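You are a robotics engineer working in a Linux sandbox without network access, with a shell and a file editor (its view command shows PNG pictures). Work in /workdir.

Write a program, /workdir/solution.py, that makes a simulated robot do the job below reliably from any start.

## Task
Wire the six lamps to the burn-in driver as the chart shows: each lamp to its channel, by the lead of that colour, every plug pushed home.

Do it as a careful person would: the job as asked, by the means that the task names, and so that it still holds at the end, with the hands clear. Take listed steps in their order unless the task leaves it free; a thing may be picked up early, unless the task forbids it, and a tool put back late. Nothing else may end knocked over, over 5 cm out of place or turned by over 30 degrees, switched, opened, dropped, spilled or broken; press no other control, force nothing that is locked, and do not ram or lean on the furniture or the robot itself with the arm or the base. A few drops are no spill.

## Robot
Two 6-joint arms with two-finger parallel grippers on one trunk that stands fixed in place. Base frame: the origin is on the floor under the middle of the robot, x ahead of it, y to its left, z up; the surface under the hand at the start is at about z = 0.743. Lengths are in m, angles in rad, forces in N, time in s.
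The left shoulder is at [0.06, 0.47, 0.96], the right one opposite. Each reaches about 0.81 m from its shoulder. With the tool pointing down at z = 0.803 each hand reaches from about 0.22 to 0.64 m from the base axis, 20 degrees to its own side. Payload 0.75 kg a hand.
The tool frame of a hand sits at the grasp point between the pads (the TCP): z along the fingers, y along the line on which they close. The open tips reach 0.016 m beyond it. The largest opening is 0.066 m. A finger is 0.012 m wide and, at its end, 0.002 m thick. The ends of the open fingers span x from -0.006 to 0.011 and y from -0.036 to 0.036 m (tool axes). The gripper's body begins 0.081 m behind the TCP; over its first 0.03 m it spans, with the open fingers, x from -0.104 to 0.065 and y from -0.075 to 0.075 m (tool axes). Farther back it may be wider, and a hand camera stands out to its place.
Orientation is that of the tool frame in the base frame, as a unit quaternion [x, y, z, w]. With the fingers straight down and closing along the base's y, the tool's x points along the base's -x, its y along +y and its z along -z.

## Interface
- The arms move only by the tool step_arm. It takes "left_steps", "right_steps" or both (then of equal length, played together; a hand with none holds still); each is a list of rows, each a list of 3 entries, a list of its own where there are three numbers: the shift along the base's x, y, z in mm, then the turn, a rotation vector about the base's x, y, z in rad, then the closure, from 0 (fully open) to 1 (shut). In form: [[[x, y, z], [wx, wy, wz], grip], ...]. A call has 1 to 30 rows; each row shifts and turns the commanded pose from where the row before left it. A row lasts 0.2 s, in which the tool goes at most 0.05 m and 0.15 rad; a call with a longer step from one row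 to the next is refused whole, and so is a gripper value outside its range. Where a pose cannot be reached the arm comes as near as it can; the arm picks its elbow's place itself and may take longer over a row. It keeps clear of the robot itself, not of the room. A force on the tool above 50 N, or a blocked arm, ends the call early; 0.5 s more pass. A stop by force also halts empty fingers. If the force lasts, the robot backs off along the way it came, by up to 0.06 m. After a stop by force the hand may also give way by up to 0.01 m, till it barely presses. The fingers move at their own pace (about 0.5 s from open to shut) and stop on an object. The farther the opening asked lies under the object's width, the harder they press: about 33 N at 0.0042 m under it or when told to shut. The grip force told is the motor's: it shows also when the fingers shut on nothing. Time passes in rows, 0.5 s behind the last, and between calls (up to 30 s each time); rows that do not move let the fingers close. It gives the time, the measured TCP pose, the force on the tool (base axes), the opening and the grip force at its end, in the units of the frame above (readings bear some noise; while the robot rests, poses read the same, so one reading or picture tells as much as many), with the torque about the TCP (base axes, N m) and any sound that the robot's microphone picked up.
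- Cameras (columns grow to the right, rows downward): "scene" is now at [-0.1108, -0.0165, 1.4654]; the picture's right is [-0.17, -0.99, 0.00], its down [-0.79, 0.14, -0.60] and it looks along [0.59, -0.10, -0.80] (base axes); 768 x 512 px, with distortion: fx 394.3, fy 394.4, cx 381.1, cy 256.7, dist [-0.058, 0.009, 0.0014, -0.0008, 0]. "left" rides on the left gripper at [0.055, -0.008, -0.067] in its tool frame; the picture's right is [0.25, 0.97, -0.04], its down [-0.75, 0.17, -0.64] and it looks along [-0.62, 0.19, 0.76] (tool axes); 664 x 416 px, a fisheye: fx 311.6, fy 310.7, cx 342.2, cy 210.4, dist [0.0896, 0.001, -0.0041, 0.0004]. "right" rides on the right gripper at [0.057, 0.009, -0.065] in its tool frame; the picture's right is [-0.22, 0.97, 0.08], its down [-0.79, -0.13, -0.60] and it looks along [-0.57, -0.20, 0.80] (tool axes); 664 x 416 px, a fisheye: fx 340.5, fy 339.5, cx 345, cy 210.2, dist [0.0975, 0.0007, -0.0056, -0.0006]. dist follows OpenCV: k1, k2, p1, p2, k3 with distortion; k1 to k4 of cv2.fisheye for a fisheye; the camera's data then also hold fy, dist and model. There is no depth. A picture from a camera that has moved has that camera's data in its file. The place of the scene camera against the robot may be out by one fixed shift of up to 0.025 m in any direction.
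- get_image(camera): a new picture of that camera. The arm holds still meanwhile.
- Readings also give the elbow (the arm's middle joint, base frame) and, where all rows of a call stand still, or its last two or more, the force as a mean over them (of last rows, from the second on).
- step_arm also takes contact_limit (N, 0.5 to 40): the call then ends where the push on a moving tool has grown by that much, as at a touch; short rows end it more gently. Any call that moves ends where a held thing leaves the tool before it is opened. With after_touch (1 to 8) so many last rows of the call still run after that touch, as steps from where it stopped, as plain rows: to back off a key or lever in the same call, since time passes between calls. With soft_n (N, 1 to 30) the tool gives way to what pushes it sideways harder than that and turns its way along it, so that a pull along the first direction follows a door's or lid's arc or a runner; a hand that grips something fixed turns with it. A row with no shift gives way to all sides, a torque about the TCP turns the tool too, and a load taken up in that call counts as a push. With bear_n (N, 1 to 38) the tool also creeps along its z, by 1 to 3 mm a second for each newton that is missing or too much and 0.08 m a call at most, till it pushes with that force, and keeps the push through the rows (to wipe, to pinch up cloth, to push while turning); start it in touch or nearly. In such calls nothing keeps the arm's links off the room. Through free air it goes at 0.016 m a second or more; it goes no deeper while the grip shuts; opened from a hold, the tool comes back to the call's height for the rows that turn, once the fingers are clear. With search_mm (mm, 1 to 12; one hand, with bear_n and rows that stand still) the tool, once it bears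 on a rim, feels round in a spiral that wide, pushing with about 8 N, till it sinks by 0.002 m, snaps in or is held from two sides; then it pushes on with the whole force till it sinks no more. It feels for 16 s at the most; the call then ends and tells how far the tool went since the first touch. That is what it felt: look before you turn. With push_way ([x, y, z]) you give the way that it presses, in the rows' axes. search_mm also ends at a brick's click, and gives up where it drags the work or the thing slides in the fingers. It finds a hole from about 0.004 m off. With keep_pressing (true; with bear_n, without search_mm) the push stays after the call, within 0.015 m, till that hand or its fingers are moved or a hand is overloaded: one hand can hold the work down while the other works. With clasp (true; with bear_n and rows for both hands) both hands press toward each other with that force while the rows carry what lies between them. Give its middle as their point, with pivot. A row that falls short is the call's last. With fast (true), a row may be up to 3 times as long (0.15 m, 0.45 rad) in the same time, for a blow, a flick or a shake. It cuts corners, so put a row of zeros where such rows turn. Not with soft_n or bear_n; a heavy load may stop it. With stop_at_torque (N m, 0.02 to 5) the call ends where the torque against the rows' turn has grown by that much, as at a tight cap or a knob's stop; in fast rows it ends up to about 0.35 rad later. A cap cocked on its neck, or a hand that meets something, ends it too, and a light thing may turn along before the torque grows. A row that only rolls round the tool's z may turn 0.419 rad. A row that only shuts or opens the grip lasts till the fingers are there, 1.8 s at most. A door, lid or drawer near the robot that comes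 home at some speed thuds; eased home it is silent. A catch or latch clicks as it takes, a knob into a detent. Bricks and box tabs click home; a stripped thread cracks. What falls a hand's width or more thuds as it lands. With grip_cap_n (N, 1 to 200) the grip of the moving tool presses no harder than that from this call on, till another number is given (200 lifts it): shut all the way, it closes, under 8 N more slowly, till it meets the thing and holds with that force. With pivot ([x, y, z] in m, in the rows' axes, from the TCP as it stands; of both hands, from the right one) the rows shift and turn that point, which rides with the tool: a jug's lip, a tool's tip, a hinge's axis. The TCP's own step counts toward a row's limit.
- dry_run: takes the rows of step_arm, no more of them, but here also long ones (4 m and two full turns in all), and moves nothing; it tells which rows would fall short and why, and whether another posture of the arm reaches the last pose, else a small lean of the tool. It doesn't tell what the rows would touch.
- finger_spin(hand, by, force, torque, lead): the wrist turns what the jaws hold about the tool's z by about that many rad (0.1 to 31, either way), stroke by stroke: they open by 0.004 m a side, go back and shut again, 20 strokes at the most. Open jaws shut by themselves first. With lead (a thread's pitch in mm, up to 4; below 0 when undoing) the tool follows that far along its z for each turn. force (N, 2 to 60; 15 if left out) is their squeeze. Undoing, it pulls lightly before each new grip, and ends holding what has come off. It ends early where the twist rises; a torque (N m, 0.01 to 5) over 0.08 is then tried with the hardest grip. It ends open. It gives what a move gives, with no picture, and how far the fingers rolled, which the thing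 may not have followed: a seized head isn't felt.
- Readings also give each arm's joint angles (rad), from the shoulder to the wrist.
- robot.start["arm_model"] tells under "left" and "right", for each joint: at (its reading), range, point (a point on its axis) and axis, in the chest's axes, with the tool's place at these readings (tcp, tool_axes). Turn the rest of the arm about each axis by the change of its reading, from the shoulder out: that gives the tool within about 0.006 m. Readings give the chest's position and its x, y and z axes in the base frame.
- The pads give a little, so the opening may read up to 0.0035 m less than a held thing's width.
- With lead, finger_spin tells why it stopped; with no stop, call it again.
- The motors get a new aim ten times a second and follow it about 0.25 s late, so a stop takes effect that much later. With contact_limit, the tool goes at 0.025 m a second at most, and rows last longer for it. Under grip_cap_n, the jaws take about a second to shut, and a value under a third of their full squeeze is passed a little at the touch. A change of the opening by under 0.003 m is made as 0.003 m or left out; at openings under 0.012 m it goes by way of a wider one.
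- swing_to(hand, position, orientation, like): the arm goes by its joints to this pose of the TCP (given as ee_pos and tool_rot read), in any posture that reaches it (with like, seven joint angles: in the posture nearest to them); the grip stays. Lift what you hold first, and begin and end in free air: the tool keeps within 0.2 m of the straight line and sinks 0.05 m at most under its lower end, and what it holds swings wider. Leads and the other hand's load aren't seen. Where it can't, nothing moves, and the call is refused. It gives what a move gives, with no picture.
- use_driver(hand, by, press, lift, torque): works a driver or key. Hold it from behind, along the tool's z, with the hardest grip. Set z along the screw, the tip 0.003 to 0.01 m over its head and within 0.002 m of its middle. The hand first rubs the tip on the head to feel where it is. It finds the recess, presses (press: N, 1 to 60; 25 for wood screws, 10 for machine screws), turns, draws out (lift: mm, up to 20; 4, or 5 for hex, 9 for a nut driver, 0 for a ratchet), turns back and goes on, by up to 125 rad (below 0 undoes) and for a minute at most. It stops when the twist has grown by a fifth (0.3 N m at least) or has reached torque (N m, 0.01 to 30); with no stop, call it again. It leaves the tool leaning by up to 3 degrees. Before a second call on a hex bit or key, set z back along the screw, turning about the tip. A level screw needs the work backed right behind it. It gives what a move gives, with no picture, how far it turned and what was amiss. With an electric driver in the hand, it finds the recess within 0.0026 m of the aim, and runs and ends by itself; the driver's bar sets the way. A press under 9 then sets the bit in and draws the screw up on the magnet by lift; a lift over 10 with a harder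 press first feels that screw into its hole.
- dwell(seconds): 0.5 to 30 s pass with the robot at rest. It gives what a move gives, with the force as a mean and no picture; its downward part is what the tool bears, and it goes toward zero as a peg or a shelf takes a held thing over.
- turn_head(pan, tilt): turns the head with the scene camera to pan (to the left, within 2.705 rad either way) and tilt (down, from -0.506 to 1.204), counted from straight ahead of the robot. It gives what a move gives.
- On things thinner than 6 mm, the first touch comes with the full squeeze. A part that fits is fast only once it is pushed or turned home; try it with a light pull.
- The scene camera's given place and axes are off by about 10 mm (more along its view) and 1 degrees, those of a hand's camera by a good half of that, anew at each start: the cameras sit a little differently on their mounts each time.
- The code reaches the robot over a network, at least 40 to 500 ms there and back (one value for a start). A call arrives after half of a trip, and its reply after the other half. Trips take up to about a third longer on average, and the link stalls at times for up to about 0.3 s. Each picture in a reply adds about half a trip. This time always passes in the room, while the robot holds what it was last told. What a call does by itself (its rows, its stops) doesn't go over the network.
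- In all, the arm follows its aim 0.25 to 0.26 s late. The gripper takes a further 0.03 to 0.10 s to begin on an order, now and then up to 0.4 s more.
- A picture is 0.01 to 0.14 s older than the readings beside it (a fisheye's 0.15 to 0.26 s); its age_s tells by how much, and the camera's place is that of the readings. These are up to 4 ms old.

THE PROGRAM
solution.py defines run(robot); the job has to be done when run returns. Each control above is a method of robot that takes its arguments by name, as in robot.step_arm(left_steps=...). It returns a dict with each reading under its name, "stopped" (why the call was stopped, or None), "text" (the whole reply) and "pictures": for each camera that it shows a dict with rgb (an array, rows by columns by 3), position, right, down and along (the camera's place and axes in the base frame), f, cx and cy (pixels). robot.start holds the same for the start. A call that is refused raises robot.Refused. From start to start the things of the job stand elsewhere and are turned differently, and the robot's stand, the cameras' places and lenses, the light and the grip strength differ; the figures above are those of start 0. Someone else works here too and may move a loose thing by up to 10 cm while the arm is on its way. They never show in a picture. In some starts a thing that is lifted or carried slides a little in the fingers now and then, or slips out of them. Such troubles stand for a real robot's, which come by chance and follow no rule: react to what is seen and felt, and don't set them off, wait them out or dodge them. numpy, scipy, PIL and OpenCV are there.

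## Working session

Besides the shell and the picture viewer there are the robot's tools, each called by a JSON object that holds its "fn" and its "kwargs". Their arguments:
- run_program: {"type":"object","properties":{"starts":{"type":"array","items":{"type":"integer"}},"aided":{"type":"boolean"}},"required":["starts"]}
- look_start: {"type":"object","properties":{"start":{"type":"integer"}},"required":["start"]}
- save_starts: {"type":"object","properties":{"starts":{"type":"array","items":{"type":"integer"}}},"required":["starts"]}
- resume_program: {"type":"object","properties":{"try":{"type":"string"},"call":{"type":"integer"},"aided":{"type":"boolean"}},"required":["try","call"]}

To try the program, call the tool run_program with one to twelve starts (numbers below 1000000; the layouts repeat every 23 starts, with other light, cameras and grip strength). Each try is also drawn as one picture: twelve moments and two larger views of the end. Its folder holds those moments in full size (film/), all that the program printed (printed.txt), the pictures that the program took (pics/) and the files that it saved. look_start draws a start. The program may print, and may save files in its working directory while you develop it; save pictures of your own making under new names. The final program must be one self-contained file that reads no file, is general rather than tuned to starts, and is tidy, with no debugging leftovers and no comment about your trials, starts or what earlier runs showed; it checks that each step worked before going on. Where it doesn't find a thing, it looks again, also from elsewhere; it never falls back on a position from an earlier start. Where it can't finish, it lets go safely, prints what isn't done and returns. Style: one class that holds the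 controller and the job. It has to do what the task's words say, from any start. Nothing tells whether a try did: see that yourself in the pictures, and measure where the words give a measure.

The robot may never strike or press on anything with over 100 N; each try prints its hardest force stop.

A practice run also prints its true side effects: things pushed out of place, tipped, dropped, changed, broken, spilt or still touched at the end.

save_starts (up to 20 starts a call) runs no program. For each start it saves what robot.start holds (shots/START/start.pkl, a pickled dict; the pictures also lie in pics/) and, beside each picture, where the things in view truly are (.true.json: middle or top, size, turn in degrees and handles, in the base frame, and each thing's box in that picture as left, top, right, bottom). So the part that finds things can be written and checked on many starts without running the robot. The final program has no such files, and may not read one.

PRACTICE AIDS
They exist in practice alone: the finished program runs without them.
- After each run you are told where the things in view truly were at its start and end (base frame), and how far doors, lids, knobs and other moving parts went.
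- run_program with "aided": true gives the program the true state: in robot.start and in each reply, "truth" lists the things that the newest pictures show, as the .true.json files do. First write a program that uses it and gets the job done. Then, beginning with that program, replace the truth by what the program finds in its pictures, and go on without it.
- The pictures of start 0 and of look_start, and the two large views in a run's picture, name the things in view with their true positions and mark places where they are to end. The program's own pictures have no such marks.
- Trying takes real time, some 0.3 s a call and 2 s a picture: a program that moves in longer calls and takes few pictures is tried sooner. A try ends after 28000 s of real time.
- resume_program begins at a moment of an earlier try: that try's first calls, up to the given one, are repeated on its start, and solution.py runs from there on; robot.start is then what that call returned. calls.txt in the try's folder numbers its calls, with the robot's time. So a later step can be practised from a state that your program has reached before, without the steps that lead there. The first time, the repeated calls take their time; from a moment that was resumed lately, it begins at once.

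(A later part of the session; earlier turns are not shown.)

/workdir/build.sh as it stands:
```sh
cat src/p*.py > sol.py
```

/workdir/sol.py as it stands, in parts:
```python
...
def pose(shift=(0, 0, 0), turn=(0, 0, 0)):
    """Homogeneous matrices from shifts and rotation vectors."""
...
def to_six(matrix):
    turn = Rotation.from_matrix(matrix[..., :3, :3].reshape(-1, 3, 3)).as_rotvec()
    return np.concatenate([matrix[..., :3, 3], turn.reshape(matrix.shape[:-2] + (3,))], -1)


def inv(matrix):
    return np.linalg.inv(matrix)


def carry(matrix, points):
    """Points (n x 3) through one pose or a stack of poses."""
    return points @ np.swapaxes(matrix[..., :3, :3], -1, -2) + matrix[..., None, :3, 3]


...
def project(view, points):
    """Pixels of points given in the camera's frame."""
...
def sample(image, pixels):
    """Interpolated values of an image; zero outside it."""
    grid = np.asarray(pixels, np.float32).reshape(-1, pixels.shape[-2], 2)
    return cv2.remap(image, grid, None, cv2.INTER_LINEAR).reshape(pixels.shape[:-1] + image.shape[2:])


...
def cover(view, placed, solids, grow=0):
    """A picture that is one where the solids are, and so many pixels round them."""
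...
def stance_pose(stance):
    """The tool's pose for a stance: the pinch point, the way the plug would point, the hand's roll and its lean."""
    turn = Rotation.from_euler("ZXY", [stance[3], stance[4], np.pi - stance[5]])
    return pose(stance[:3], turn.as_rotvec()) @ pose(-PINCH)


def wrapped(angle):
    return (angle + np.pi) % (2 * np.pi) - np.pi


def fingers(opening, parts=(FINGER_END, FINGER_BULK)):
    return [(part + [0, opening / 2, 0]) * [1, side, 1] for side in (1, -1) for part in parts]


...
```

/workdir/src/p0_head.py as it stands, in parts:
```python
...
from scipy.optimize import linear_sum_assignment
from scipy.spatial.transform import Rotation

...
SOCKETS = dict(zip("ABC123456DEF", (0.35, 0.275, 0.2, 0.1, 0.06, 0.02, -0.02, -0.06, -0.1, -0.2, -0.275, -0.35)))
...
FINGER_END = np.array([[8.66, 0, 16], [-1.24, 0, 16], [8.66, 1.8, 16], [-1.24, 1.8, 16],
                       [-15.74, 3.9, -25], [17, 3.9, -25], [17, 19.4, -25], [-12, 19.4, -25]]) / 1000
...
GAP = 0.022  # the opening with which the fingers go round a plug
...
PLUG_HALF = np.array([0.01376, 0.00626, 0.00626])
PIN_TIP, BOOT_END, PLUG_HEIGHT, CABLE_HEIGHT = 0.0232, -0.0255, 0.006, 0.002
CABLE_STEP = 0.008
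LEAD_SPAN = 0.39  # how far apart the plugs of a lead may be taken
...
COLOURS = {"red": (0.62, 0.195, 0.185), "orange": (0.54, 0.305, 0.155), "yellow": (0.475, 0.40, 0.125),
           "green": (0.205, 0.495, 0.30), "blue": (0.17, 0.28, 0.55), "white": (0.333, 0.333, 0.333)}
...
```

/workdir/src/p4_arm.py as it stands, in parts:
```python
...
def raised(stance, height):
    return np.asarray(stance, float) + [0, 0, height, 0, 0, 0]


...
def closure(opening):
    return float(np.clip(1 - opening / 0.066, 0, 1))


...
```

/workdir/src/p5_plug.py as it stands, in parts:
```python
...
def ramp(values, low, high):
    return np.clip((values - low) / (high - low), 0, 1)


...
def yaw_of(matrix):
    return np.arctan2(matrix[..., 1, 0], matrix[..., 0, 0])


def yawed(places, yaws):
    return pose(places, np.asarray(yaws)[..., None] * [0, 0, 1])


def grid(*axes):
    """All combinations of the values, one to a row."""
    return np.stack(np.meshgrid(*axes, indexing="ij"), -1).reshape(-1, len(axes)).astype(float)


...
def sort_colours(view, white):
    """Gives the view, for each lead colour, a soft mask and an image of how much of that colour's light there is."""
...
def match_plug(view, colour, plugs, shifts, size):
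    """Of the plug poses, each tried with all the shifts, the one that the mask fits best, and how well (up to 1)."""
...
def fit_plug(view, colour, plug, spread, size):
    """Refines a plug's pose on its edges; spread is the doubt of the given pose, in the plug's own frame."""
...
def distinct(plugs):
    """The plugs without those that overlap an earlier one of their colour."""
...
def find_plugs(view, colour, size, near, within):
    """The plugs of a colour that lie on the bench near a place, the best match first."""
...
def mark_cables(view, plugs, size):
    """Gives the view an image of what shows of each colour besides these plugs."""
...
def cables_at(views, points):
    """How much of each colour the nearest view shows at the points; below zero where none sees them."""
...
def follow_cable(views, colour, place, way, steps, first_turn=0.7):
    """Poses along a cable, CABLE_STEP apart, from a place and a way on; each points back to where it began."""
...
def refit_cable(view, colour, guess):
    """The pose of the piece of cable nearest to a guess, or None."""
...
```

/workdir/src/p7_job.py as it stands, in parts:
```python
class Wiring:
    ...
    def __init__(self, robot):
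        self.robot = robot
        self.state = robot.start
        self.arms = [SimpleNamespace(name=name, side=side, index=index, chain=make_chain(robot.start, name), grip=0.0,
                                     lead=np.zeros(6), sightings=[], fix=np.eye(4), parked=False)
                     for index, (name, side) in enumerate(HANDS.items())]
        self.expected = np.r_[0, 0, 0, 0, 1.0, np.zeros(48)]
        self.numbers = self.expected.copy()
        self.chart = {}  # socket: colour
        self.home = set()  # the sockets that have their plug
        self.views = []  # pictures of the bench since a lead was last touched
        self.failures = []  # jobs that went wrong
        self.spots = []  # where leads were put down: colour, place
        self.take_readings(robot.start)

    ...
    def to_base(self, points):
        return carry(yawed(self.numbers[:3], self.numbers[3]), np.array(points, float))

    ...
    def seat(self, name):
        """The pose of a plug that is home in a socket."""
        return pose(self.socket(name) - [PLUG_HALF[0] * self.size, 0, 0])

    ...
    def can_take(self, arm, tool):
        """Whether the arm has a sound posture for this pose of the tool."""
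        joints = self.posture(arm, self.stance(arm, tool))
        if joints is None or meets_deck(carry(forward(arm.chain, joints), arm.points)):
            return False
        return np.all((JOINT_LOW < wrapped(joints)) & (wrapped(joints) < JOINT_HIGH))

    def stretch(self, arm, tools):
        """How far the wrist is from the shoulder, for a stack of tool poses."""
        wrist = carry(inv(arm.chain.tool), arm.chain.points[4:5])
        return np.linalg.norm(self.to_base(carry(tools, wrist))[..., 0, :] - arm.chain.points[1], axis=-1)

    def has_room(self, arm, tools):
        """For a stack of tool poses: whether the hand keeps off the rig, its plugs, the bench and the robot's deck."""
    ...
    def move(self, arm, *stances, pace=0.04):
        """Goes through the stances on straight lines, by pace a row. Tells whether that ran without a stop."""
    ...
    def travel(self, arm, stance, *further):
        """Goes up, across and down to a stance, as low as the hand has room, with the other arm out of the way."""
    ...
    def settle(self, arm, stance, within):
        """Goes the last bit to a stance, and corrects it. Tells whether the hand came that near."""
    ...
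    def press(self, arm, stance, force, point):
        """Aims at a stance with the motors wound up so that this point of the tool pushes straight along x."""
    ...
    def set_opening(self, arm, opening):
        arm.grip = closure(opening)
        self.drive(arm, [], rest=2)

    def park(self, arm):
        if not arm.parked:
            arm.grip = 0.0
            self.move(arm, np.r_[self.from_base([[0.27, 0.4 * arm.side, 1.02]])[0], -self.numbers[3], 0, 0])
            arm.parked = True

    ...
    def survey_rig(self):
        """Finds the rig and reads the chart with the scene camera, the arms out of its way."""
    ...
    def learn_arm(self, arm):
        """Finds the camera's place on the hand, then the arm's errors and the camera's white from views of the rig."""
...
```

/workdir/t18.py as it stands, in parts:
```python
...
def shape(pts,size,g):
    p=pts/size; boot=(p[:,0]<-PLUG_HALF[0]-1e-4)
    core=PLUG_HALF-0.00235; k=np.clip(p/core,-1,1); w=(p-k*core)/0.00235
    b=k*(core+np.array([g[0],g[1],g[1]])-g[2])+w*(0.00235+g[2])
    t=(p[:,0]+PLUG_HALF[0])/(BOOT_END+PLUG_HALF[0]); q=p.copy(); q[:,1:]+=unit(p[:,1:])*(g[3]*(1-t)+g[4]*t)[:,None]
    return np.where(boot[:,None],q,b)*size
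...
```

```bash
cd /workdir && python3 - <<'EOF'
p='/workdir/src/p5_plug.py'; s=open(p).read()
s+='''

def unrolled(plug):
    """A plug's pose without its turn about the pin."""
    turn = Rotation.from_euler("ZY", [yaw_of(plug), -np.arcsin(plug[2, 0])])
    return pose(plug[:3, 3], turn.as_rotvec())


def grip_table(alongs, ends, yaws, rolls, leans, depth):
    """Poses of the tool about what it grips, the fingertips at most depth below that, and how awkward each is."""
    along, end, yaw, roll, lean = grid(alongs, ends, yaws, rolls, leans).T
    poses = stance_pose(np.c_[along, np.zeros((len(along), 2)), end + yaw, roll, lean])
    lowest = carry(poses, np.vstack(fingers(GAP, [FINGER_END])))[..., 2].min(1)
    poses[:, 2, 3] += np.maximum(-depth - lowest, 0.001)
    costs = 25 * np.abs(along - alongs[0]) + 0.05 * end + 0.8 * np.abs(yaw) + 1.2 * np.abs(roll) + np.abs(lean - leans[0])
    return SimpleNamespace(poses=poses, costs=costs, leans=lean)


FIRM_GRIPS = grip_table([-0.002, -0.007, 0.002], [0], [0], [0, -0.2, 0.2], [0.38, 0.47, 0.56], 0.0055)
BODY_GRIPS = grip_table([-0.002, -0.009, 0.007], [0, np.pi], [0, -0.3, 0.3], [0, -0.2, 0.2, -0.35, 0.35],
                        [0.3, 0.1, -0.1, 0.5], 0.0055)
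CABLE_GRIPS = grip_table([0], [0, np.pi], [0, -0.4, 0.4, -0.75, 0.75], [0, -0.15, 0.15], [0.25, 0.05, -0.15, 0.45],
                         CABLE_HEIGHT)


def clutter(views, colour, others, tools):
    """For a stack of tool poses: how surely the fingers would land on, or close round, something else (0 to 1)."""
    probes = grid([-0.003, 0.0037, 0.0105], [-0.0125, -0.0095, -0.004, 0.004, 0.0095, 0.0125], [0.014])
    points = carry(tools, probes)
    shown = cables_at(views, points)
    shown[:, np.abs(probes[:, 1]) < 0.009, list(COLOURS).index(colour)] = 0
    return np.maximum(ramp(shown.max((1, 2)), 0.35, 0.85), ramp(plug_distance(others, points).min(1), 0.003, 0))


def plug_distance(plugs, points):
    """How far the points are from the nearest of the plugs, as seen from above."""
    distance = np.full(points.shape[:-1], np.inf)
    for plug in plugs:
        outside = np.abs(carry(inv(unrolled(plug.pose)), points)[..., :2]) - [0.021, PLUG_HALF[1]]
        distance = np.minimum(distance, np.linalg.norm(np.maximum(outside, 0), axis=-1))
    return distance
'''
open(p,'w').write(s)
p='/workdir/src/p0_head.py'; s=open(p).read()
s+='''
# Stances from which a hand looks at the bench, and further ones for when a plug is missed.
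LOOKOUTS = [(-0.22, y, 0.18, 0, 0, -0.2) for y in (0.35, 0.21, 0.07, -0.07, -0.21, -0.35)]
MORE_LOOKOUTS = [(-0.2, y, 0.15, 0, 0, -0.35) for y in (0.42, 0.28, 0.14, 0, -0.14, -0.28, -0.42)]
'''
open(p,'w').write(s)
p='/workdir/src/p7_job.py'; s=open(p).read()
s=s.replace("        self.views = []  # pictures of the bench since a lead was last touched\n","        self.hanging = {}  # socket: a plug that is in it, but not home\n")
open(p,'w').write(s)
EOF
cat > src/p8_plan.py <<'EOF'

    # ------------------------------------------------------------ finding the leads

    def sockets_of(self, colour):
        return [name for name in self.chart if self.chart[name] == colour]

    def empty_sockets(self, colour):
        return [name for name in self.sockets_of(colour) if name not in self.home and name not in self.hanging]

    def on_own_side(self, arm, stances):
        """Those of the stances that lie on the arm's side, from the end nearer to its hand."""
        own = [stance for stance in stances if self.to_base([stance[:3]])[0, 1] * arm.side > 0]
        y = self.stance(arm)[1]
        return own[::-1] if own and abs(own[-1][1] - y) < abs(own[0][1] - y) else own

    def survey(self, arm, lookouts):
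        """Views of the arm's side of the bench, with the loose plugs and the cables that they show."""
        views = []
        for stance in self.on_own_side(arm, lookouts):
            arm.grip = 0.0
            self.travel(arm, stance)
            view = self.look(arm, spans=())
            sort_colours(view, arm.white)
            view.plugs = [plug for colour in COLOURS if self.empty_sockets(colour)
                          for plug in find_plugs(view, colour, self.size, np.array([-0.16, stance[1]]), 0.23)]
            mark_cables(view, [plug for plug in view.plugs if plug.score > 0.6], self.size)
            views.append(view)
        return views

    def loose_plugs(self, views):
        """The best seen plugs of each colour, as many as are not yet in a socket."""
        plugs = distinct(sorted((plug for view in views for plug in view.plugs if abs(plug.place[1]) < 0.52),
                                key=lambda plug: np.linalg.norm(plug.place - plug.eye) - plug.score))
        return [plug for colour in COLOURS
                for plug in [plug for plug in plugs if plug.colour == colour][:len(self.empty_sockets(colour))]]

    def inspect(self, arm, names):
        """Looks whether these sockets are empty, have their plug home or have it hanging in them."""
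        view = self.look(arm)
        sort_colours(view, arm.white)
        for name in names:
            out, droop, yaw = np.vstack([grid([0.002, 0, -0.002], [0], [0]),
                                         grid([-0.004, -0.007], [0, 0.15, 0.3, 0.45], [-0.25, 0, 0.25])]).T
            plugs = pose(self.socket(name), np.c_[0 * out, droop, yaw]) @ pose(np.outer(out - PLUG_HALF[0] * self.size, [1, 0, 0]))
            _, plug = match_plug(view, self.chart[name], plugs, grid([0], [-0.001, 0, 0.001], [0]), self.size)
            plug = fit_plug(view, self.chart[name], plug, [0.002, 0.001, 0.0003, 0.2, 0.02, 0.05], self.size)
            gap = -carry(plug.pose, np.array([PLUG_HALF * [self.size, 0, 0]]))[0, 0]
            self.note("inspect", name, round(plug.score, 2), round(gap * 1000, 1), to_six(inv(self.seat(name)) @ plug.pose) * 1000, bool(view.sighting))

    def inspect_all(self):
        for arm in sorted(self.arms, key=lambda arm: arm.parked):
            stances = {(-0.045, np.mean([self.socket(name)[1] for name in names]), 0.1, 0, 0, 0.3): names
                       for names in ("A", "B", "C", "12", "34", "56", "D", "E", "F")}
            for stance in self.on_own_side(arm, list(stances)):
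                arm.grip = 0.0
                self.travel(arm, stance)
                self.inspect(arm, stances[stance])

    # ------------------------------------------------------------ choosing what to do next

    def approach_roll(self, arm, socket, grip, most=0.58):
        """The least roll with which the arm pushes a plug home in this grip, stretching so far at most; or None."""
        for roll in -arm.side * np.array([0, 0.15, 0.3, 0.45]):
            tool = self.seat(socket) @ pose(turn=[roll, 0, 0]) @ grip
            if self.stretch(arm, tool) < most and self.can_take(arm, tool):
                return roll
        return None

    def learn_reach(self, arm):
        """For each socket and lean of the grip, how awkward it is for the arm; infinite where it doesn't reach."""
        arm.reach = {name: {} for name in SOCKETS}
        for name in SOCKETS:
            for lean in set(FIRM_GRIPS.leans):
                roll = self.approach_roll(arm, name, stance_pose([0, 0, 0, 0, 0, lean]))
                arm.reach[name][lean] = np.inf if roll is None else 0.6 * abs(roll)

    def crowding(self, socket, others):
        """On how many of the other plugs a lead might come to lie once it is in this socket."""
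        y = self.socket(socket)[1]
        toward = np.sign(sum(self.socket(name)[1] - y for name in self.sockets_of(self.chart[socket])))
        return sum(ramp(plug.place[0], -0.2, -0.08) for plug in others if -0.05 < (plug.place[1] - y) * toward < 0.12)

    def offers(self, views, arm, plug, others, handle, grips, costs, socket=None, along=0.0):
        """The few best jobs in which this arm takes a lead at the handle, so far along from its plug."""
        tools = handle @ grips.poses
        usable = np.flatnonzero((self.stretch(arm, tools) < 0.595) & np.isfinite(costs + grips.costs))
        usable = usable[self.has_room(arm, tools[usable])]
        if not len(usable):
            return []
        tools, costs = tools[usable], (costs + grips.costs)[usable]
        blocked, tried = clutter(views, plug.colour, others, tools), np.zeros(len(tools))
        for job in self.failures:
            near = np.exp(-np.sum((job.planned - handle)[:3, 3] ** 2) / 0.015 ** 2) * (job.plug.colour == plug.colour)
            alike = np.exp(-np.sum((job.planned @ job.grip - tools)[:, :3, :3] ** 2, (1, 2)) / 0.2)
            tried += near * (0.5 + 0.4 * alike + 0.6 * (job.socket == socket))
        costs = costs + 2.5 * blocked + tried + 0.2 * arm.parked + 8 * np.maximum(self.stretch(arm, tools) - 0.56, 0)
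        return [SimpleNamespace(arm=arm, plug=plug, others=others, views=views, planned=handle, handle=handle,
                                grip=grips.poses[usable[i]], socket=socket, along=along, cost=costs[i],
                                tolerance=blocked[i] + 0.5 + 0.15 * tried[i]) for i in np.argsort(costs)[:12]]

    def all_offers(self, views, plugs):
        """Jobs that plug a plug in, and jobs that only move one to where that can be done."""
        jobs = []
        for plug in plugs:
            others = [other for other in plugs if other is not plug]
            body = unrolled(plug.pose)
            cost = -2 * plug.place[0] + 3 * max(0.8 - plug.score, 0)
            moves = [colour == plug.colour for colour, _ in self.spots]
            moving = cost + 1.0 + 0.25 * sum(moves)
            boot = carry(body, np.array([[BOOT_END * self.size, 0, 0]]))[0]
            cable = follow_cable(views, plug.colour, boot, yaw_of(body) + np.pi, 25)
            for arm in self.arms:
                for socket in self.empty_sockets(plug.colour):
                    costs = np.array([arm.reach[socket][lean] for lean in FIRM_GRIPS.leans])
                    costs += cost + 0.8 * self.crowding(socket, others) - 0.5 * any(moves[-1:])
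                    jobs += self.offers(views, arm, plug, others, body, FIRM_GRIPS, costs, socket)
                jobs += self.offers(views, arm, plug, others, body, BODY_GRIPS, moving)
                for step in range(0, len(cable), 2):
                    along = (step + 1) * CABLE_STEP - BOOT_END
                    jobs += self.offers(views, arm, plug, others, cable[step], CABLE_GRIPS, moving + 0.5 + 8 * along, None, along)
        return jobs

    def find_spot(self, job):
        """Where the tool can put the lead down so that its plug lies free, in reach of an arm that can plug it in."""
        colour = job.plug.colour
        cells = grid(np.arange(-0.34, -0.04, 0.003), np.arange(-0.45, 0.45, 0.003), [CABLE_HEIGHT])
        foreign = np.delete(cables_at(job.views, cells), list(COLOURS).index(colour), 1).max(1)
        taken = KDTree(np.vstack([cells[(foreign > 0.4) | (foreign < 0)], np.zeros(3)]))
        trials = grid(np.arange(-0.28, -0.09, 0.012), np.arange(-0.39, 0.4, 0.012), [PLUG_HEIGHT], [0, -0.5, 0.5, -1, 1])
        plugs = yawed(trials[:, :3], trials[:, 3])
        handles = plugs @ pose([-min(job.along, 0.08), 0, (CABLE_HEIGHT - PLUG_HEIGHT) * (job.along > 0)])
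        axes = carry(plugs, grid([-0.015, 0, 0.012], [0], [0]))
        room = np.minimum(taken.query(axes)[0], plug_distance(job.others, axes)).min(1)
        way = np.linalg.norm((handles - job.handle)[:, :2, 3], axis=1)
        costs = 3 * ramp(room, 0.04, 0.005) ** 2 + 3 * np.abs(way - 0.05) + ramp(trials[:, 0], -0.14, -0.08)
        costs += 0.25 * np.abs(wrapped(trials[:, 3] - yaw_of(job.handle))) + 0.3 * np.abs(trials[:, 3])
        for other, place in self.spots:
            costs += (other == colour) * ramp(np.linalg.norm(trials[:, :2] - place[:2], axis=1), 0.06, 0)
        takers = [(arm, plugs @ stance_pose([0, 0, 0, 0, 0, min(arm.reach[name], key=arm.reach[name].get)]))
                  for arm in self.arms for name in self.empty_sockets(colour) if min(arm.reach[name].values()) < np.inf]
        stretches = np.array([self.stretch(arm, tools) for arm, tools in takers])
        costs += 3 * ramp(stretches.min(0), 0.5, 0.6) ** 2
        usable = (stretches.min(0) < 0.59) & (self.stretch(job.arm, handles @ job.grip) < 0.59)
        for name in self.home.intersection(self.sockets_of(colour)):
            span = max(LEAD_SPAN - job.along, np.linalg.norm(job.handle[:3, 3] - self.socket(name)))
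            usable &= np.linalg.norm(handles[:, :3, 3] - self.socket(name), axis=1) < span
        for i in np.flatnonzero(usable)[np.argsort(costs[usable])][:150]:
            arm, tools = takers[np.argmin(stretches[:, i])]
            needs = ((job.arm, handles[i] @ job.grip), (arm, tools[i]))
            if all(self.has_room(*need) for need in needs) and all(self.can_take(*need) for need in needs):
                return handles[i] @ job.grip
        return None

    def choose_job(self):
        """Looks at more and more of the bench, till there is a job that is good enough."""
        first, second = sorted(self.arms, key=lambda arm: arm.parked)
        views = []
        for arm, lookouts, limit in ((first, LOOKOUTS, 1.1), (second, LOOKOUTS, 5), (second, MORE_LOOKOUTS, 2),
                                     (first, MORE_LOOKOUTS, np.inf)):
            views += self.survey(arm, lookouts)
            plugs = self.loose_plugs(views)
            self.note("plugs", *(f"{p.colour[0]}{p.score * 100:.0f}({p.place[0] * 1000:.0f},{p.place[1] * 1000:.0f},{yaw_of(p.pose):.1f})" for p in plugs))
            for job in sorted(self.all_offers(views, plugs), key=lambda job: job.cost)[:200]:
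                if job.cost < limit and self.can_take(job.arm, job.handle @ job.grip):
                    job.spot = None if job.socket else self.find_spot(job)
                    if job.socket or job.spot is not None:
                        return job
        return None

    # ------------------------------------------------------------ handling the leads

    def refit(self, job):
        """Finds the job's handle anew from close by. Tells whether it can still be taken as planned."""
        arm, colour = job.arm, job.plug.colour
        view = self.look(arm)
        sort_colours(view, arm.white)
        if job.along:
            mark_cables(view, [], self.size)
            handle = refit_cable(view, colour, job.handle)
        else:
            sight = job.plug.eye - job.plug.place
            shifts = grid(range(-8, 9), range(-8, 9), [-3, 0, 3, 8, 14]) @ [[1, 0, 0], [0, 1, 0], sight / sight[2]] * 0.0015
            turns = grid([0, np.pi], np.linspace(-0.3, 0.3, 5)).sum(1)
            _, plug = match_plug(view, colour, job.handle @ yawed(np.zeros(3), turns), shifts, self.size)
            job.plug = fit_plug(view, colour, plug, [0.003, 0.003, 0.003, 0.15, 0.08, 0.2], self.size)
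            mark_cables(view, [job.plug], self.size)
            flipped = job.plug.pose[:3, 0] @ job.handle[:3, 0] < 0
            handle = unrolled(job.plug.pose) @ yawed(np.zeros(3), np.pi * flipped)
            self.note("   refit", round(job.plug.score, 2), to_six(inv(job.handle) @ job.plug.pose) * 1000)
            if job.plug.score < 0.5 or flipped and job.socket:
                return False
        if handle is None:
            return False
        job.handle = handle
        grips = pose(grid([0, -0.003, 0.003], [0], [0])) @ job.grip
        blocked = clutter([view], colour, [], handle @ grips) + [0, 0.1, 0.15] + 9 * ~self.has_room(arm, pose([-0.003, 0, 0.003]) @ handle @ grips)
        job.grip = grips[np.argmin(blocked)]
        if blocked.min() > 0.05:
            self.note("   blocked", blocked, job.tolerance)
        return blocked.min() < job.tolerance

    def holds(self, job):
        """Whether the opening tells of the plug squarely between the pads or, for a mere move, of anything."""
        if job.socket:
            return abs(job.arm.opening - 0.0119 * self.size) < 0.0012
        return job.arm.opening > 0.0012

    def pick(self, job):
        """Takes the lead at the job's handle. Tells whether it is in the fingers."""
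        arm = job.arm
        arm.grip = closure(GAP)
        if not self.travel(arm, raised(self.stance(arm, job.handle @ job.grip), 0.055)):
            return False
        for height, within in ((0.022, 0.008), (0, 0.0025)):
            if not self.refit(job) or not self.settle(arm, raised(self.stance(arm, job.handle @ job.grip), height), within):
                return False
        if job.along:  # a cable is gripped with the fingertips just on the bench
            self.move(arm, raised(self.stance(arm), -0.005), pace=0.01)
            self.move(arm, raised(self.stance(arm), 0.0002), pace=0.01)
        job.held = inv(self.tool(arm)) @ job.handle
        self.set_opening(arm, 0)
        self.note("   shut", arm.opening)
        return self.holds(job)

    def check_hold(self, job):
        """Looks where the hand is and how the plug sits in it. Tells whether it can be plugged in like that."""
        arm, colour = job.arm, job.plug.colour
        view = self.look(arm)
        sort_colours(view, arm.white)
        near_finger = fingers(arm.opening, [FINGER_END])[int(arm.mount[1, 3] < 0)]
        view.camera, view.hidden = arm.mount, cover(view, inv(arm.mount), [near_finger], 2)
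        lean = np.arctan2(job.held[2, 0], -job.held[0, 0])
        squared = pose(job.held[:3, 3] * [1, 0, 1], [0, np.pi + lean, 0])
        _, slid = match_plug(view, colour, squared @ pose(turn=grid([0], np.linspace(-0.48, 0.48, 13), [0])),
                             grid(range(-12, 13), [0], range(-8, 9)) * 0.001, self.size)
        stayed, slid = (fit_plug(view, colour, plug, [0.002, 0.001, 0.002, 0.01, pitch, 0.02], self.size)
                        for plug, pitch in ((squared, 0.01), (slid, 0.05)))
        plug = slid if slid.score > stayed.score + 0.1 else stayed
        job.held = plug.pose
        along, _, above, _, _, lean = self.stance(arm, inv(job.held))
        self.note("   held", round(stayed.score, 2), round(slid.score, 2), self.stance(arm, inv(job.held)) * 1000, view.sighting and view.sighting.marks)
        return self.holds(job) and plug.score > 0.35 and -0.012 < along < 0.005 and above < 0.0045 and 0.28 < lean < 0.68

    def push_home(self, job, aim):
        """Pushes harder and harder till the plug snaps home, then eases off. Tells whether it is home."""
        arm = job.arm
        tip = carry(job.held, np.array([[PIN_TIP * self.size, 0, 0]]))

        def depth():
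            return carry(self.tool(arm), tip)[0, 0]

        snapped = False
        log = [(carry(self.tool(arm), tip)[0] - self.socket(job.socket)) * 1000]
        for force in range(4, 37, 4):
            pressed = self.press(arm, aim(depth() + 0.001), force, tip[0])
            snapped = "snap" in str(self.state.get("heard"))
            log.append(round(depth() * 1000, 1))
            if snapped or not pressed or arm.force > 44 or force >= 20 and depth() < 0.0015:
                break
        deep = force >= 20 and depth() > 0.0075 * self.size
        for easing in (min(force, 10), 2) if pressed else ():
            self.press(arm, self.stance(arm), easing, tip[0])
            snapped |= "snap" in str(self.state.get("heard"))
        self.note("   push", *log, snapped)
        return snapped or deep

    def plug_in(self, job):
        """Takes the held plug to its socket and pushes it home. Tells whether that worked."""
        def aim(depth):
            plug = pose(self.socket(job.socket) + [depth - PIN_TIP * self.size, 0, 0], [roll, 0, 0])
            return self.stance(arm, plug @ inv(job.held))

        arm = job.arm
        if not self.move(arm, raised(self.stance(arm), 0.045)) or not self.check_hold(job):
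            return False
        rolls = [self.approach_roll(arm, job.socket, inv(job.held), most) for most in (0.58, 0.6)]
        roll = next((roll for roll in rolls if roll is not None), None)
        if roll is None or not self.travel(arm, aim(-0.035), aim(-0.024)):
            return False
        for _ in range(3):
            for depth in (-0.008, 0.0005):
                if not self.check_hold(job) or not self.move(arm, aim(depth), pace=0.005):
                    return False
            if self.push_home(job, aim):
                return True
            self.move(arm, aim(-0.02), pace=0.01)
        return False

    def let_go(self, arm):
        """Opens the fingers and lifts them clear."""
        self.set_opening(arm, GAP)
        stance = self.stance(arm)
        self.move(arm, raised(stance, 0.02), raised(stance, max(0.085 - stance[2], 0.02)))

    def put_down(self, job):
        """Lays the held lead down on the job's spot. Tells whether it got there."""
        stance = self.stance(job.arm, job.spot)
        self.spots.append((job.plug.colour, stance[:3]))
        return self.travel(job.arm, raised(stance, 0.015)) and self.move(job.arm, raised(stance, 0.001), pace=0.01)

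    def do(self, job):
        arm = job.arm
        done = self.pick(job)
        if done and job.socket:
            done = self.plug_in(job)
            if done:
                self.home.add(job.socket)
            elif arm.opening > 0.0012:
                spot = self.find_spot(job)
                job.spot = job.handle @ job.grip if spot is None else spot
                self.put_down(job)
        elif done:
            done = self.put_down(job)
        self.let_go(arm)
        if done and job.socket:
            self.inspect(arm, job.socket)
        if not done:
            self.failures.append(job)
        self.note("done" if done else "FAILED")

    def run(self):
        if not self.survey_rig() or not all(self.learn_arm(arm) for arm in self.arms[::-1]):
            return
        for arm in self.arms:
            self.learn_reach(arm)
        for _ in range(40):
            job = len(self.home) < len(SOCKETS) and self.choose_job()
            if not job:
                break
            self.note("JOB", job.arm.name, job.plug.colour, job.socket, round(job.along, 3), round(job.cost, 2), round(job.tolerance, 2),
                      self.stance(job.arm, job.handle @ job.grip) * 1000, job.spot is not None and self.stance(job.arm, job.spot)[[0, 1, 3]] * 1000)
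            self.record(job)
            self.do(job)
        self.inspect_all()
        for arm in self.arms:
            self.park(arm)
        self.note("END", sorted(set(SOCKETS) - self.home), len(self.failures), len(self.spots))
EOF
sed -i 's/^from scipy.spatial.transform import Rotation/from scipy.spatial import KDTree\nfrom scipy.spatial.transform import Rotation/' src/p0_head.py
cat > rec.py <<'EOF'


import pickle as _pk, sys as _sys, time as _time, traceback as _tb, re as _re
np.set_printoptions(linewidth=200, formatter={'float': lambda x: '%.1f' % x})
_out = open('out.txt', 'w')
def say(*a): print(*a, file=_out, flush=True)
class Recorder:
    def __init__(s, robot):
        s.r = robot; s.start = robot.start; s.Refused = robot.Refused; s.f = open('rec.pkl', 'wb'); s.n = 0
        _pk.dump(('start', {}, robot.start), s.f)
    def __getattr__(s, name):
        def call(**k):
            r = getattr(s.r, name)(**k); s.n += 1
            q = dict(r); q['pictures'] = {c: dict(p, rgb=cv2.imencode('.jpg', np.asarray(p['rgb'])[..., ::-1], [cv2.IMWRITE_JPEG_QUALITY, 97, cv2.IMWRITE_JPEG_SAMPLING_FACTOR, cv2.IMWRITE_JPEG_SAMPLING_FACTOR_444])[1]) for c, p in r['pictures'].items()}
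            _pk.dump((name, k, q), s.f); s.f.flush()
            extra = [l for l in r['text'].split('\n') if not l.startswith(('left_', 'right_', 'chest', 'head', 'clock', 'left joints', 'right joints', 'taken', 'stops so far', 'heard: snap'))]
            if extra: say(s.n, '   CALL', *extra)
            return r
        return call
class Dev(Wiring):
    looks = open('looks.pkl', 'wb')
    def note(s, *a): say(s.robot.n, *a)
    def look(s, arm, *a, **k):
        v = super().look(arm, *a, **k); v.call = s.robot.n
        _pk.dump(dict(call=v.call, hand=arm.name, camera=v.camera, mount=arm.mount, opening=arm.opening, white=getattr(arm, 'white', None), numbers=s.numbers, sighting=v.sighting, home=set(s.home), joints=arm.joints), s.looks); s.looks.flush()
        return v
    def record(s, job):
        P = grid(np.arange(0.02, -0.38, -0.001), np.arange(0.5, -0.5, -0.001), [0.003]).reshape(400, 1000, 3)
        im = np.zeros((400, 1000, 3), np.uint8); best = np.full((400, 1000), np.inf)
        for v in job.views:
            loc = carry(inv(v.camera), P); px = project(v, loc); d = np.linalg.norm(loc, axis=-1); b = (d < best) & (sample(1 - v.hidden, px) > .9)
            im[b] = sample(v.rgb, px)[b][:, ::-1]; best[b] = d[b]
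        f = lambda p: (int((0.5 - p[1]) * 1000), int((0.02 - p[0]) * 1000))
        for p in job.others + [job.plug]: cv2.circle(im, f(carry(p.pose, np.array([[.026, 0, 0]]))[0]), 2, (0, 0, 0), -1)
        for T, col in ((job.handle @ job.grip, (255, 0, 255)), (getattr(job, 'spot', None), (255, 255, 0))):
            if T is not None:
                for sd in (1, -1): cv2.line(im, *map(f, carry(T, np.array([[-.002, sd * .012, .014], [.01, sd * .012, .014]]))), col, 2)
                cv2.circle(im, f((T @ job.arm.mount)[:3, 3]), 4, col, 1)
        cv2.putText(im, '%d %s %s %s' % (s.robot.n, job.arm.name, job.plug.colour, job.socket), (5, 390), 0, .6, (255, 255, 255), 1)
        cv2.imwrite('job%04d.jpg' % s.robot.n, im)
def run(robot):
    t = _time.time()
    try: Dev(Recorder(robot)).run()
    except Exception: say(_tb.format_exc())
    say('real', round(_time.time() - t), 'cpu', round(_time.process_time()))
EOF
sh build.sh; cat sol.py rec.py > solution.py; python3 -c "import sol"; df -h /workdir | tail -1; du -sh runs
```

```text
/dev/vda        252G  3.6G   78G   5% /
2.1G	runs
```

{"fn": "run_program", "kwargs": {"starts": [0,12,15,20]}}

```text
start 0: the program ran to its end; ended at 1155 s after 623 calls; force stops 1, the hardest at 50 N; side effects: none; picture: runs/013_start0/film.png
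truly, at the start (base frame, m): red lead middle [0.458, 0.192, 0.747]; red plug middle [0.452, 0.041, 0.75], turned 112.0 degrees; red plug middle [0.514, 0.093, 0.75], turned -128.0 degrees; blue lead middle [0.354, 0.136, 0.746]; blue plug middle [0.286, 0.007, 0.75], turned 61.0 degrees; blue plug middle [0.332, -0.008, 0.75], turned 74.0 degrees; yellow lead middle [0.351, 0.259, 0.747]; yellow plug middle [0.291, 0.136, 0.75], turned -109.0 degrees; yellow plug middle [0.426, 0.114, 0.75], turned -48.0 degrees; green lead middle [0.421, -0.219, 0.746]; green plug middle [0.428, -0.091, 0.75], turned -135.0 degrees; green plug middle [0.466, -0.071, 0.75], turned 82.0 degrees; white lead middle [0.492, -0.36, 0.746]; white plug middle [0.479, -0.231, 0.75], turned -33.0 degrees; white plug middle [0.522, -0.209, 0.75], turned 120.0 degrees; orange lead middle [0.251, -0.256, 0.746]
truly, at the end (base frame, m): red lead middle [0.443, 0.161, 0.762]; red plug middle [0.528, 0.036, 0.786], turned -85.0 degrees; red plug middle [0.534, 0.325, 0.784], turned 180.0 degrees; blue lead middle [0.454, 0.182, 0.767]; blue plug middle [0.528, -0.004, 0.785], turned 89.0 degrees; blue plug middle [0.496, 0.394, 0.758], turned 17.0 degrees; yellow lead middle [0.359, 0.041, 0.753]; yellow plug middle [0.526, -0.083, 0.785], turned -110.0 degrees; yellow plug middle [0.404, 0.228, 0.75], turned 20.0 degrees; green lead middle [0.436, -0.077, 0.769]; green plug middle [0.523, -0.224, 0.785], turned 112.0 degrees; green plug middle [0.529, 0.075, 0.785], turned -129.0 degrees; white lead middle [0.481, -0.365, 0.752]; white plug middle [0.521, -0.299, 0.784], turned 30.0 degrees; white plug middle [0.522, -0.209, 0.75], turned 105.0 degrees; orange lead middle [0.412, -0.195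, 0.762]

start 12: the program ran to its end; ended at 1340 s after 716 calls; force stops 0; side effects: none; picture: runs/013_start12/film.png
truly, at the start (base frame, m): red lead middle [0.385, 0.306, 0.748]; red plug middle [0.368, 0.155, 0.748], turned 111.0 degrees; red plug middle [0.472, 0.21, 0.748], turned 133.0 degrees; blue lead middle [0.287, 0.175, 0.746]; blue plug middle [0.303, 0.044, 0.748], turned -97.0 degrees; blue plug middle [0.358, 0.056, 0.748], turned 25.0 degrees; yellow lead middle [0.297, 0.338, 0.744]; yellow plug middle [0.246, 0.163, 0.748], turned 80.0 degrees; yellow plug middle [0.346, 0.24, 0.748], turned -94.0 degrees; green lead middle [0.396, -0.056, 0.744]; green plug middle [0.436, 0.084, 0.748], turned 63.0 degrees; green plug middle [0.479, 0.063, 0.748], turned 72.0 degrees; white lead middle [0.451, -0.157, 0.744]; white plug middle [0.437, 0.004, 0.748], turned 106.0 degrees; white plug middle [0.466, -0.04, 0.748], turned -154.0 degrees; orange lead middle [0.324, -0.225, 0.745]
truly, at the end (base frame, m): red lead middle [0.351, 0.279, 0.759]; red plug middle [0.453, 0.433, 0.783], turned -115.0 degrees; red plug middle [0.485, 0.145, 0.783], turned -165.0 degrees; blue lead middle [0.358, 0.211, 0.757]; blue plug middle [0.489, 0.106, 0.783], turned -160.0 degrees; blue plug middle [0.462, 0.359, 0.783], turned -163.0 degrees; yellow lead middle [0.411, 0.142, 0.767]; yellow plug middle [0.497, 0.025, 0.784], turned 69.0 degrees; yellow plug middle [0.47, 0.285, 0.783], turned 179.0 degrees; green lead middle [0.423, 0.002, 0.773]; green plug middle [0.513, -0.114, 0.783], turned 30.0 degrees; green plug middle [0.481, 0.184, 0.783], turned -79.0 degrees; white lead middle [0.399, -0.107, 0.76]; white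 plug middle [0.502, -0.014, 0.784], turned -89.0 degrees; white plug middle [0.521, -0.187, 0.783], turned 97.0 degrees; orange lead middle [0.404, -0.11, 0.762]

start 15: the program ran to its end; ended at 1214 s after 572 calls; force stops 0; side effects: none; picture: runs/013_start15/film.png
truly, at the start (base frame, m): red lead middle [0.517, 0.228, 0.737]; red plug middle [0.455, 0.142, 0.74], turned -160.0 degrees; red plug middle [0.463, 0.065, 0.74], turned 79.0 degrees; blue lead middle [0.291, 0.144, 0.736]; blue plug middle [0.226, -0.013, 0.74], turned 63.0 degrees; blue plug middle [0.33, 0.024, 0.74], turned -59.0 degrees; yellow lead middle [0.457, 0.18, 0.736]; yellow plug middle [0.364, 0.108, 0.74], turned -144.0 degrees; yellow plug middle [0.417, 0.02, 0.74], turned -29.0 degrees; green lead middle [0.469, -0.152, 0.738]; green plug middle [0.404, -0.028, 0.74], turned 76.0 degrees; green plug middle [0.449, -0.01, 0.74], turned 110.0 degrees; white lead middle [0.381, -0.264, 0.736]; white plug middle [0.374, -0.119, 0.74], turned -56.0 degrees; white plug middle [0.453, -0.132, 0.74], turned 63.0 degrees; orange lead middle [0.271, -0.261, 0.736]
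truly, at the end (base frame, m): red lead middle [0.507, 0.137, 0.755]; red plug middle [0.572, 0.312, 0.774], turned 49.0 degrees; red plug middle [0.544, 0.024, 0.774], turned 92.0 degrees; blue lead middle [0.352, 0.194, 0.743]; blue plug middle [0.234, 0.007, 0.74], turned 66.0 degrees; blue plug middle [0.564, 0.24, 0.774], turned 153.0 degrees; yellow lead middle [0.444, 0.057, 0.75]; yellow plug middle [0.557, 0.168, 0.774], turned 156.0 degrees; yellow plug middle [0.532, -0.092, 0.774], turned -163.0 degrees; green lead middle [0.44, -0.1, 0.753]; green plug middle [0.547, 0.062, 0.774], turned -82.0 degrees; green plug middle [0.518, -0.235, 0.774], turned 85.0 degrees; white lead middle [0.401, -0.212, 0.748]; white plug middle [0.511, -0.307, 0.774], turned -11.0 degrees; white plug middle [0.529, -0.131, 0.774], turned 33.0 degrees; orange lead middle [0.41, -0.209, 0.754]

start 20: the program ran to its end; ended at 1048 s after 570 calls; force stops 0; side effects: none; picture: runs/013_start20/film.png
truly, at the start (base frame, m): red lead middle [0.48, 0.341, 0.735]; red plug middle [0.461, 0.257, 0.738], turned -104.0 degrees; red plug middle [0.464, 0.173, 0.738], turned 90.0 degrees; blue lead middle [0.376, 0.247, 0.735]; blue plug middle [0.336, 0.092, 0.738], turned 177.0 degrees; blue plug middle [0.398, 0.13, 0.738], turned -143.0 degrees; yellow lead middle [0.226, 0.31, 0.733]; yellow plug middle [0.251, 0.182, 0.738], turned -69.0 degrees; yellow plug middle [0.294, 0.181, 0.738], turned -140.0 degrees; green lead middle [0.419, -0.134, 0.735]; green plug middle [0.376, -0.016, 0.738], turned -124.0 degrees; green plug middle [0.412, 0.022, 0.738], turned 91.0 degrees; white lead middle [0.503, -0.177, 0.735]; white plug middle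 [0.49, -0.024, 0.738], turned 103.0 degrees; white plug middle [0.539, -0.053, 0.738], turned -14.0 degrees; orange lead middle [0.251, -0.134, 0.731]
truly, at the end (base frame, m): red lead middle [0.494, 0.342, 0.747]; red plug middle [0.525, 0.446, 0.771], turned 110.0 degrees; red plug middle [0.543, 0.158, 0.771], turned -60.0 degrees; blue lead middle [0.413, 0.244, 0.747]; blue plug middle [0.545, 0.121, 0.771], turned -179.0 degrees; blue plug middle [0.529, 0.377, 0.771], turned 140.0 degrees; yellow lead middle [0.416, 0.172, 0.751]; yellow plug middle [0.549, 0.047, 0.772], turned 93.0 degrees; yellow plug middle [0.532, 0.307, 0.771], turned 124.0 degrees; green lead middle [0.431, 0.041, 0.749]; green plug middle [0.541, 0.195, 0.771], turned -80.0 degrees; green plug middle [0.557, -0.102, 0.771], turned 39.0 degrees; white lead middle [0.423, -0.093, 0.749]; white plug middle [0.552, 0.01, 0.771], turned 93.0 degrees; white plug middle [0.56, -0.172, 0.771], turned 96.0 degrees; orange lead middle [0.352, -0.176, 0.742]
```

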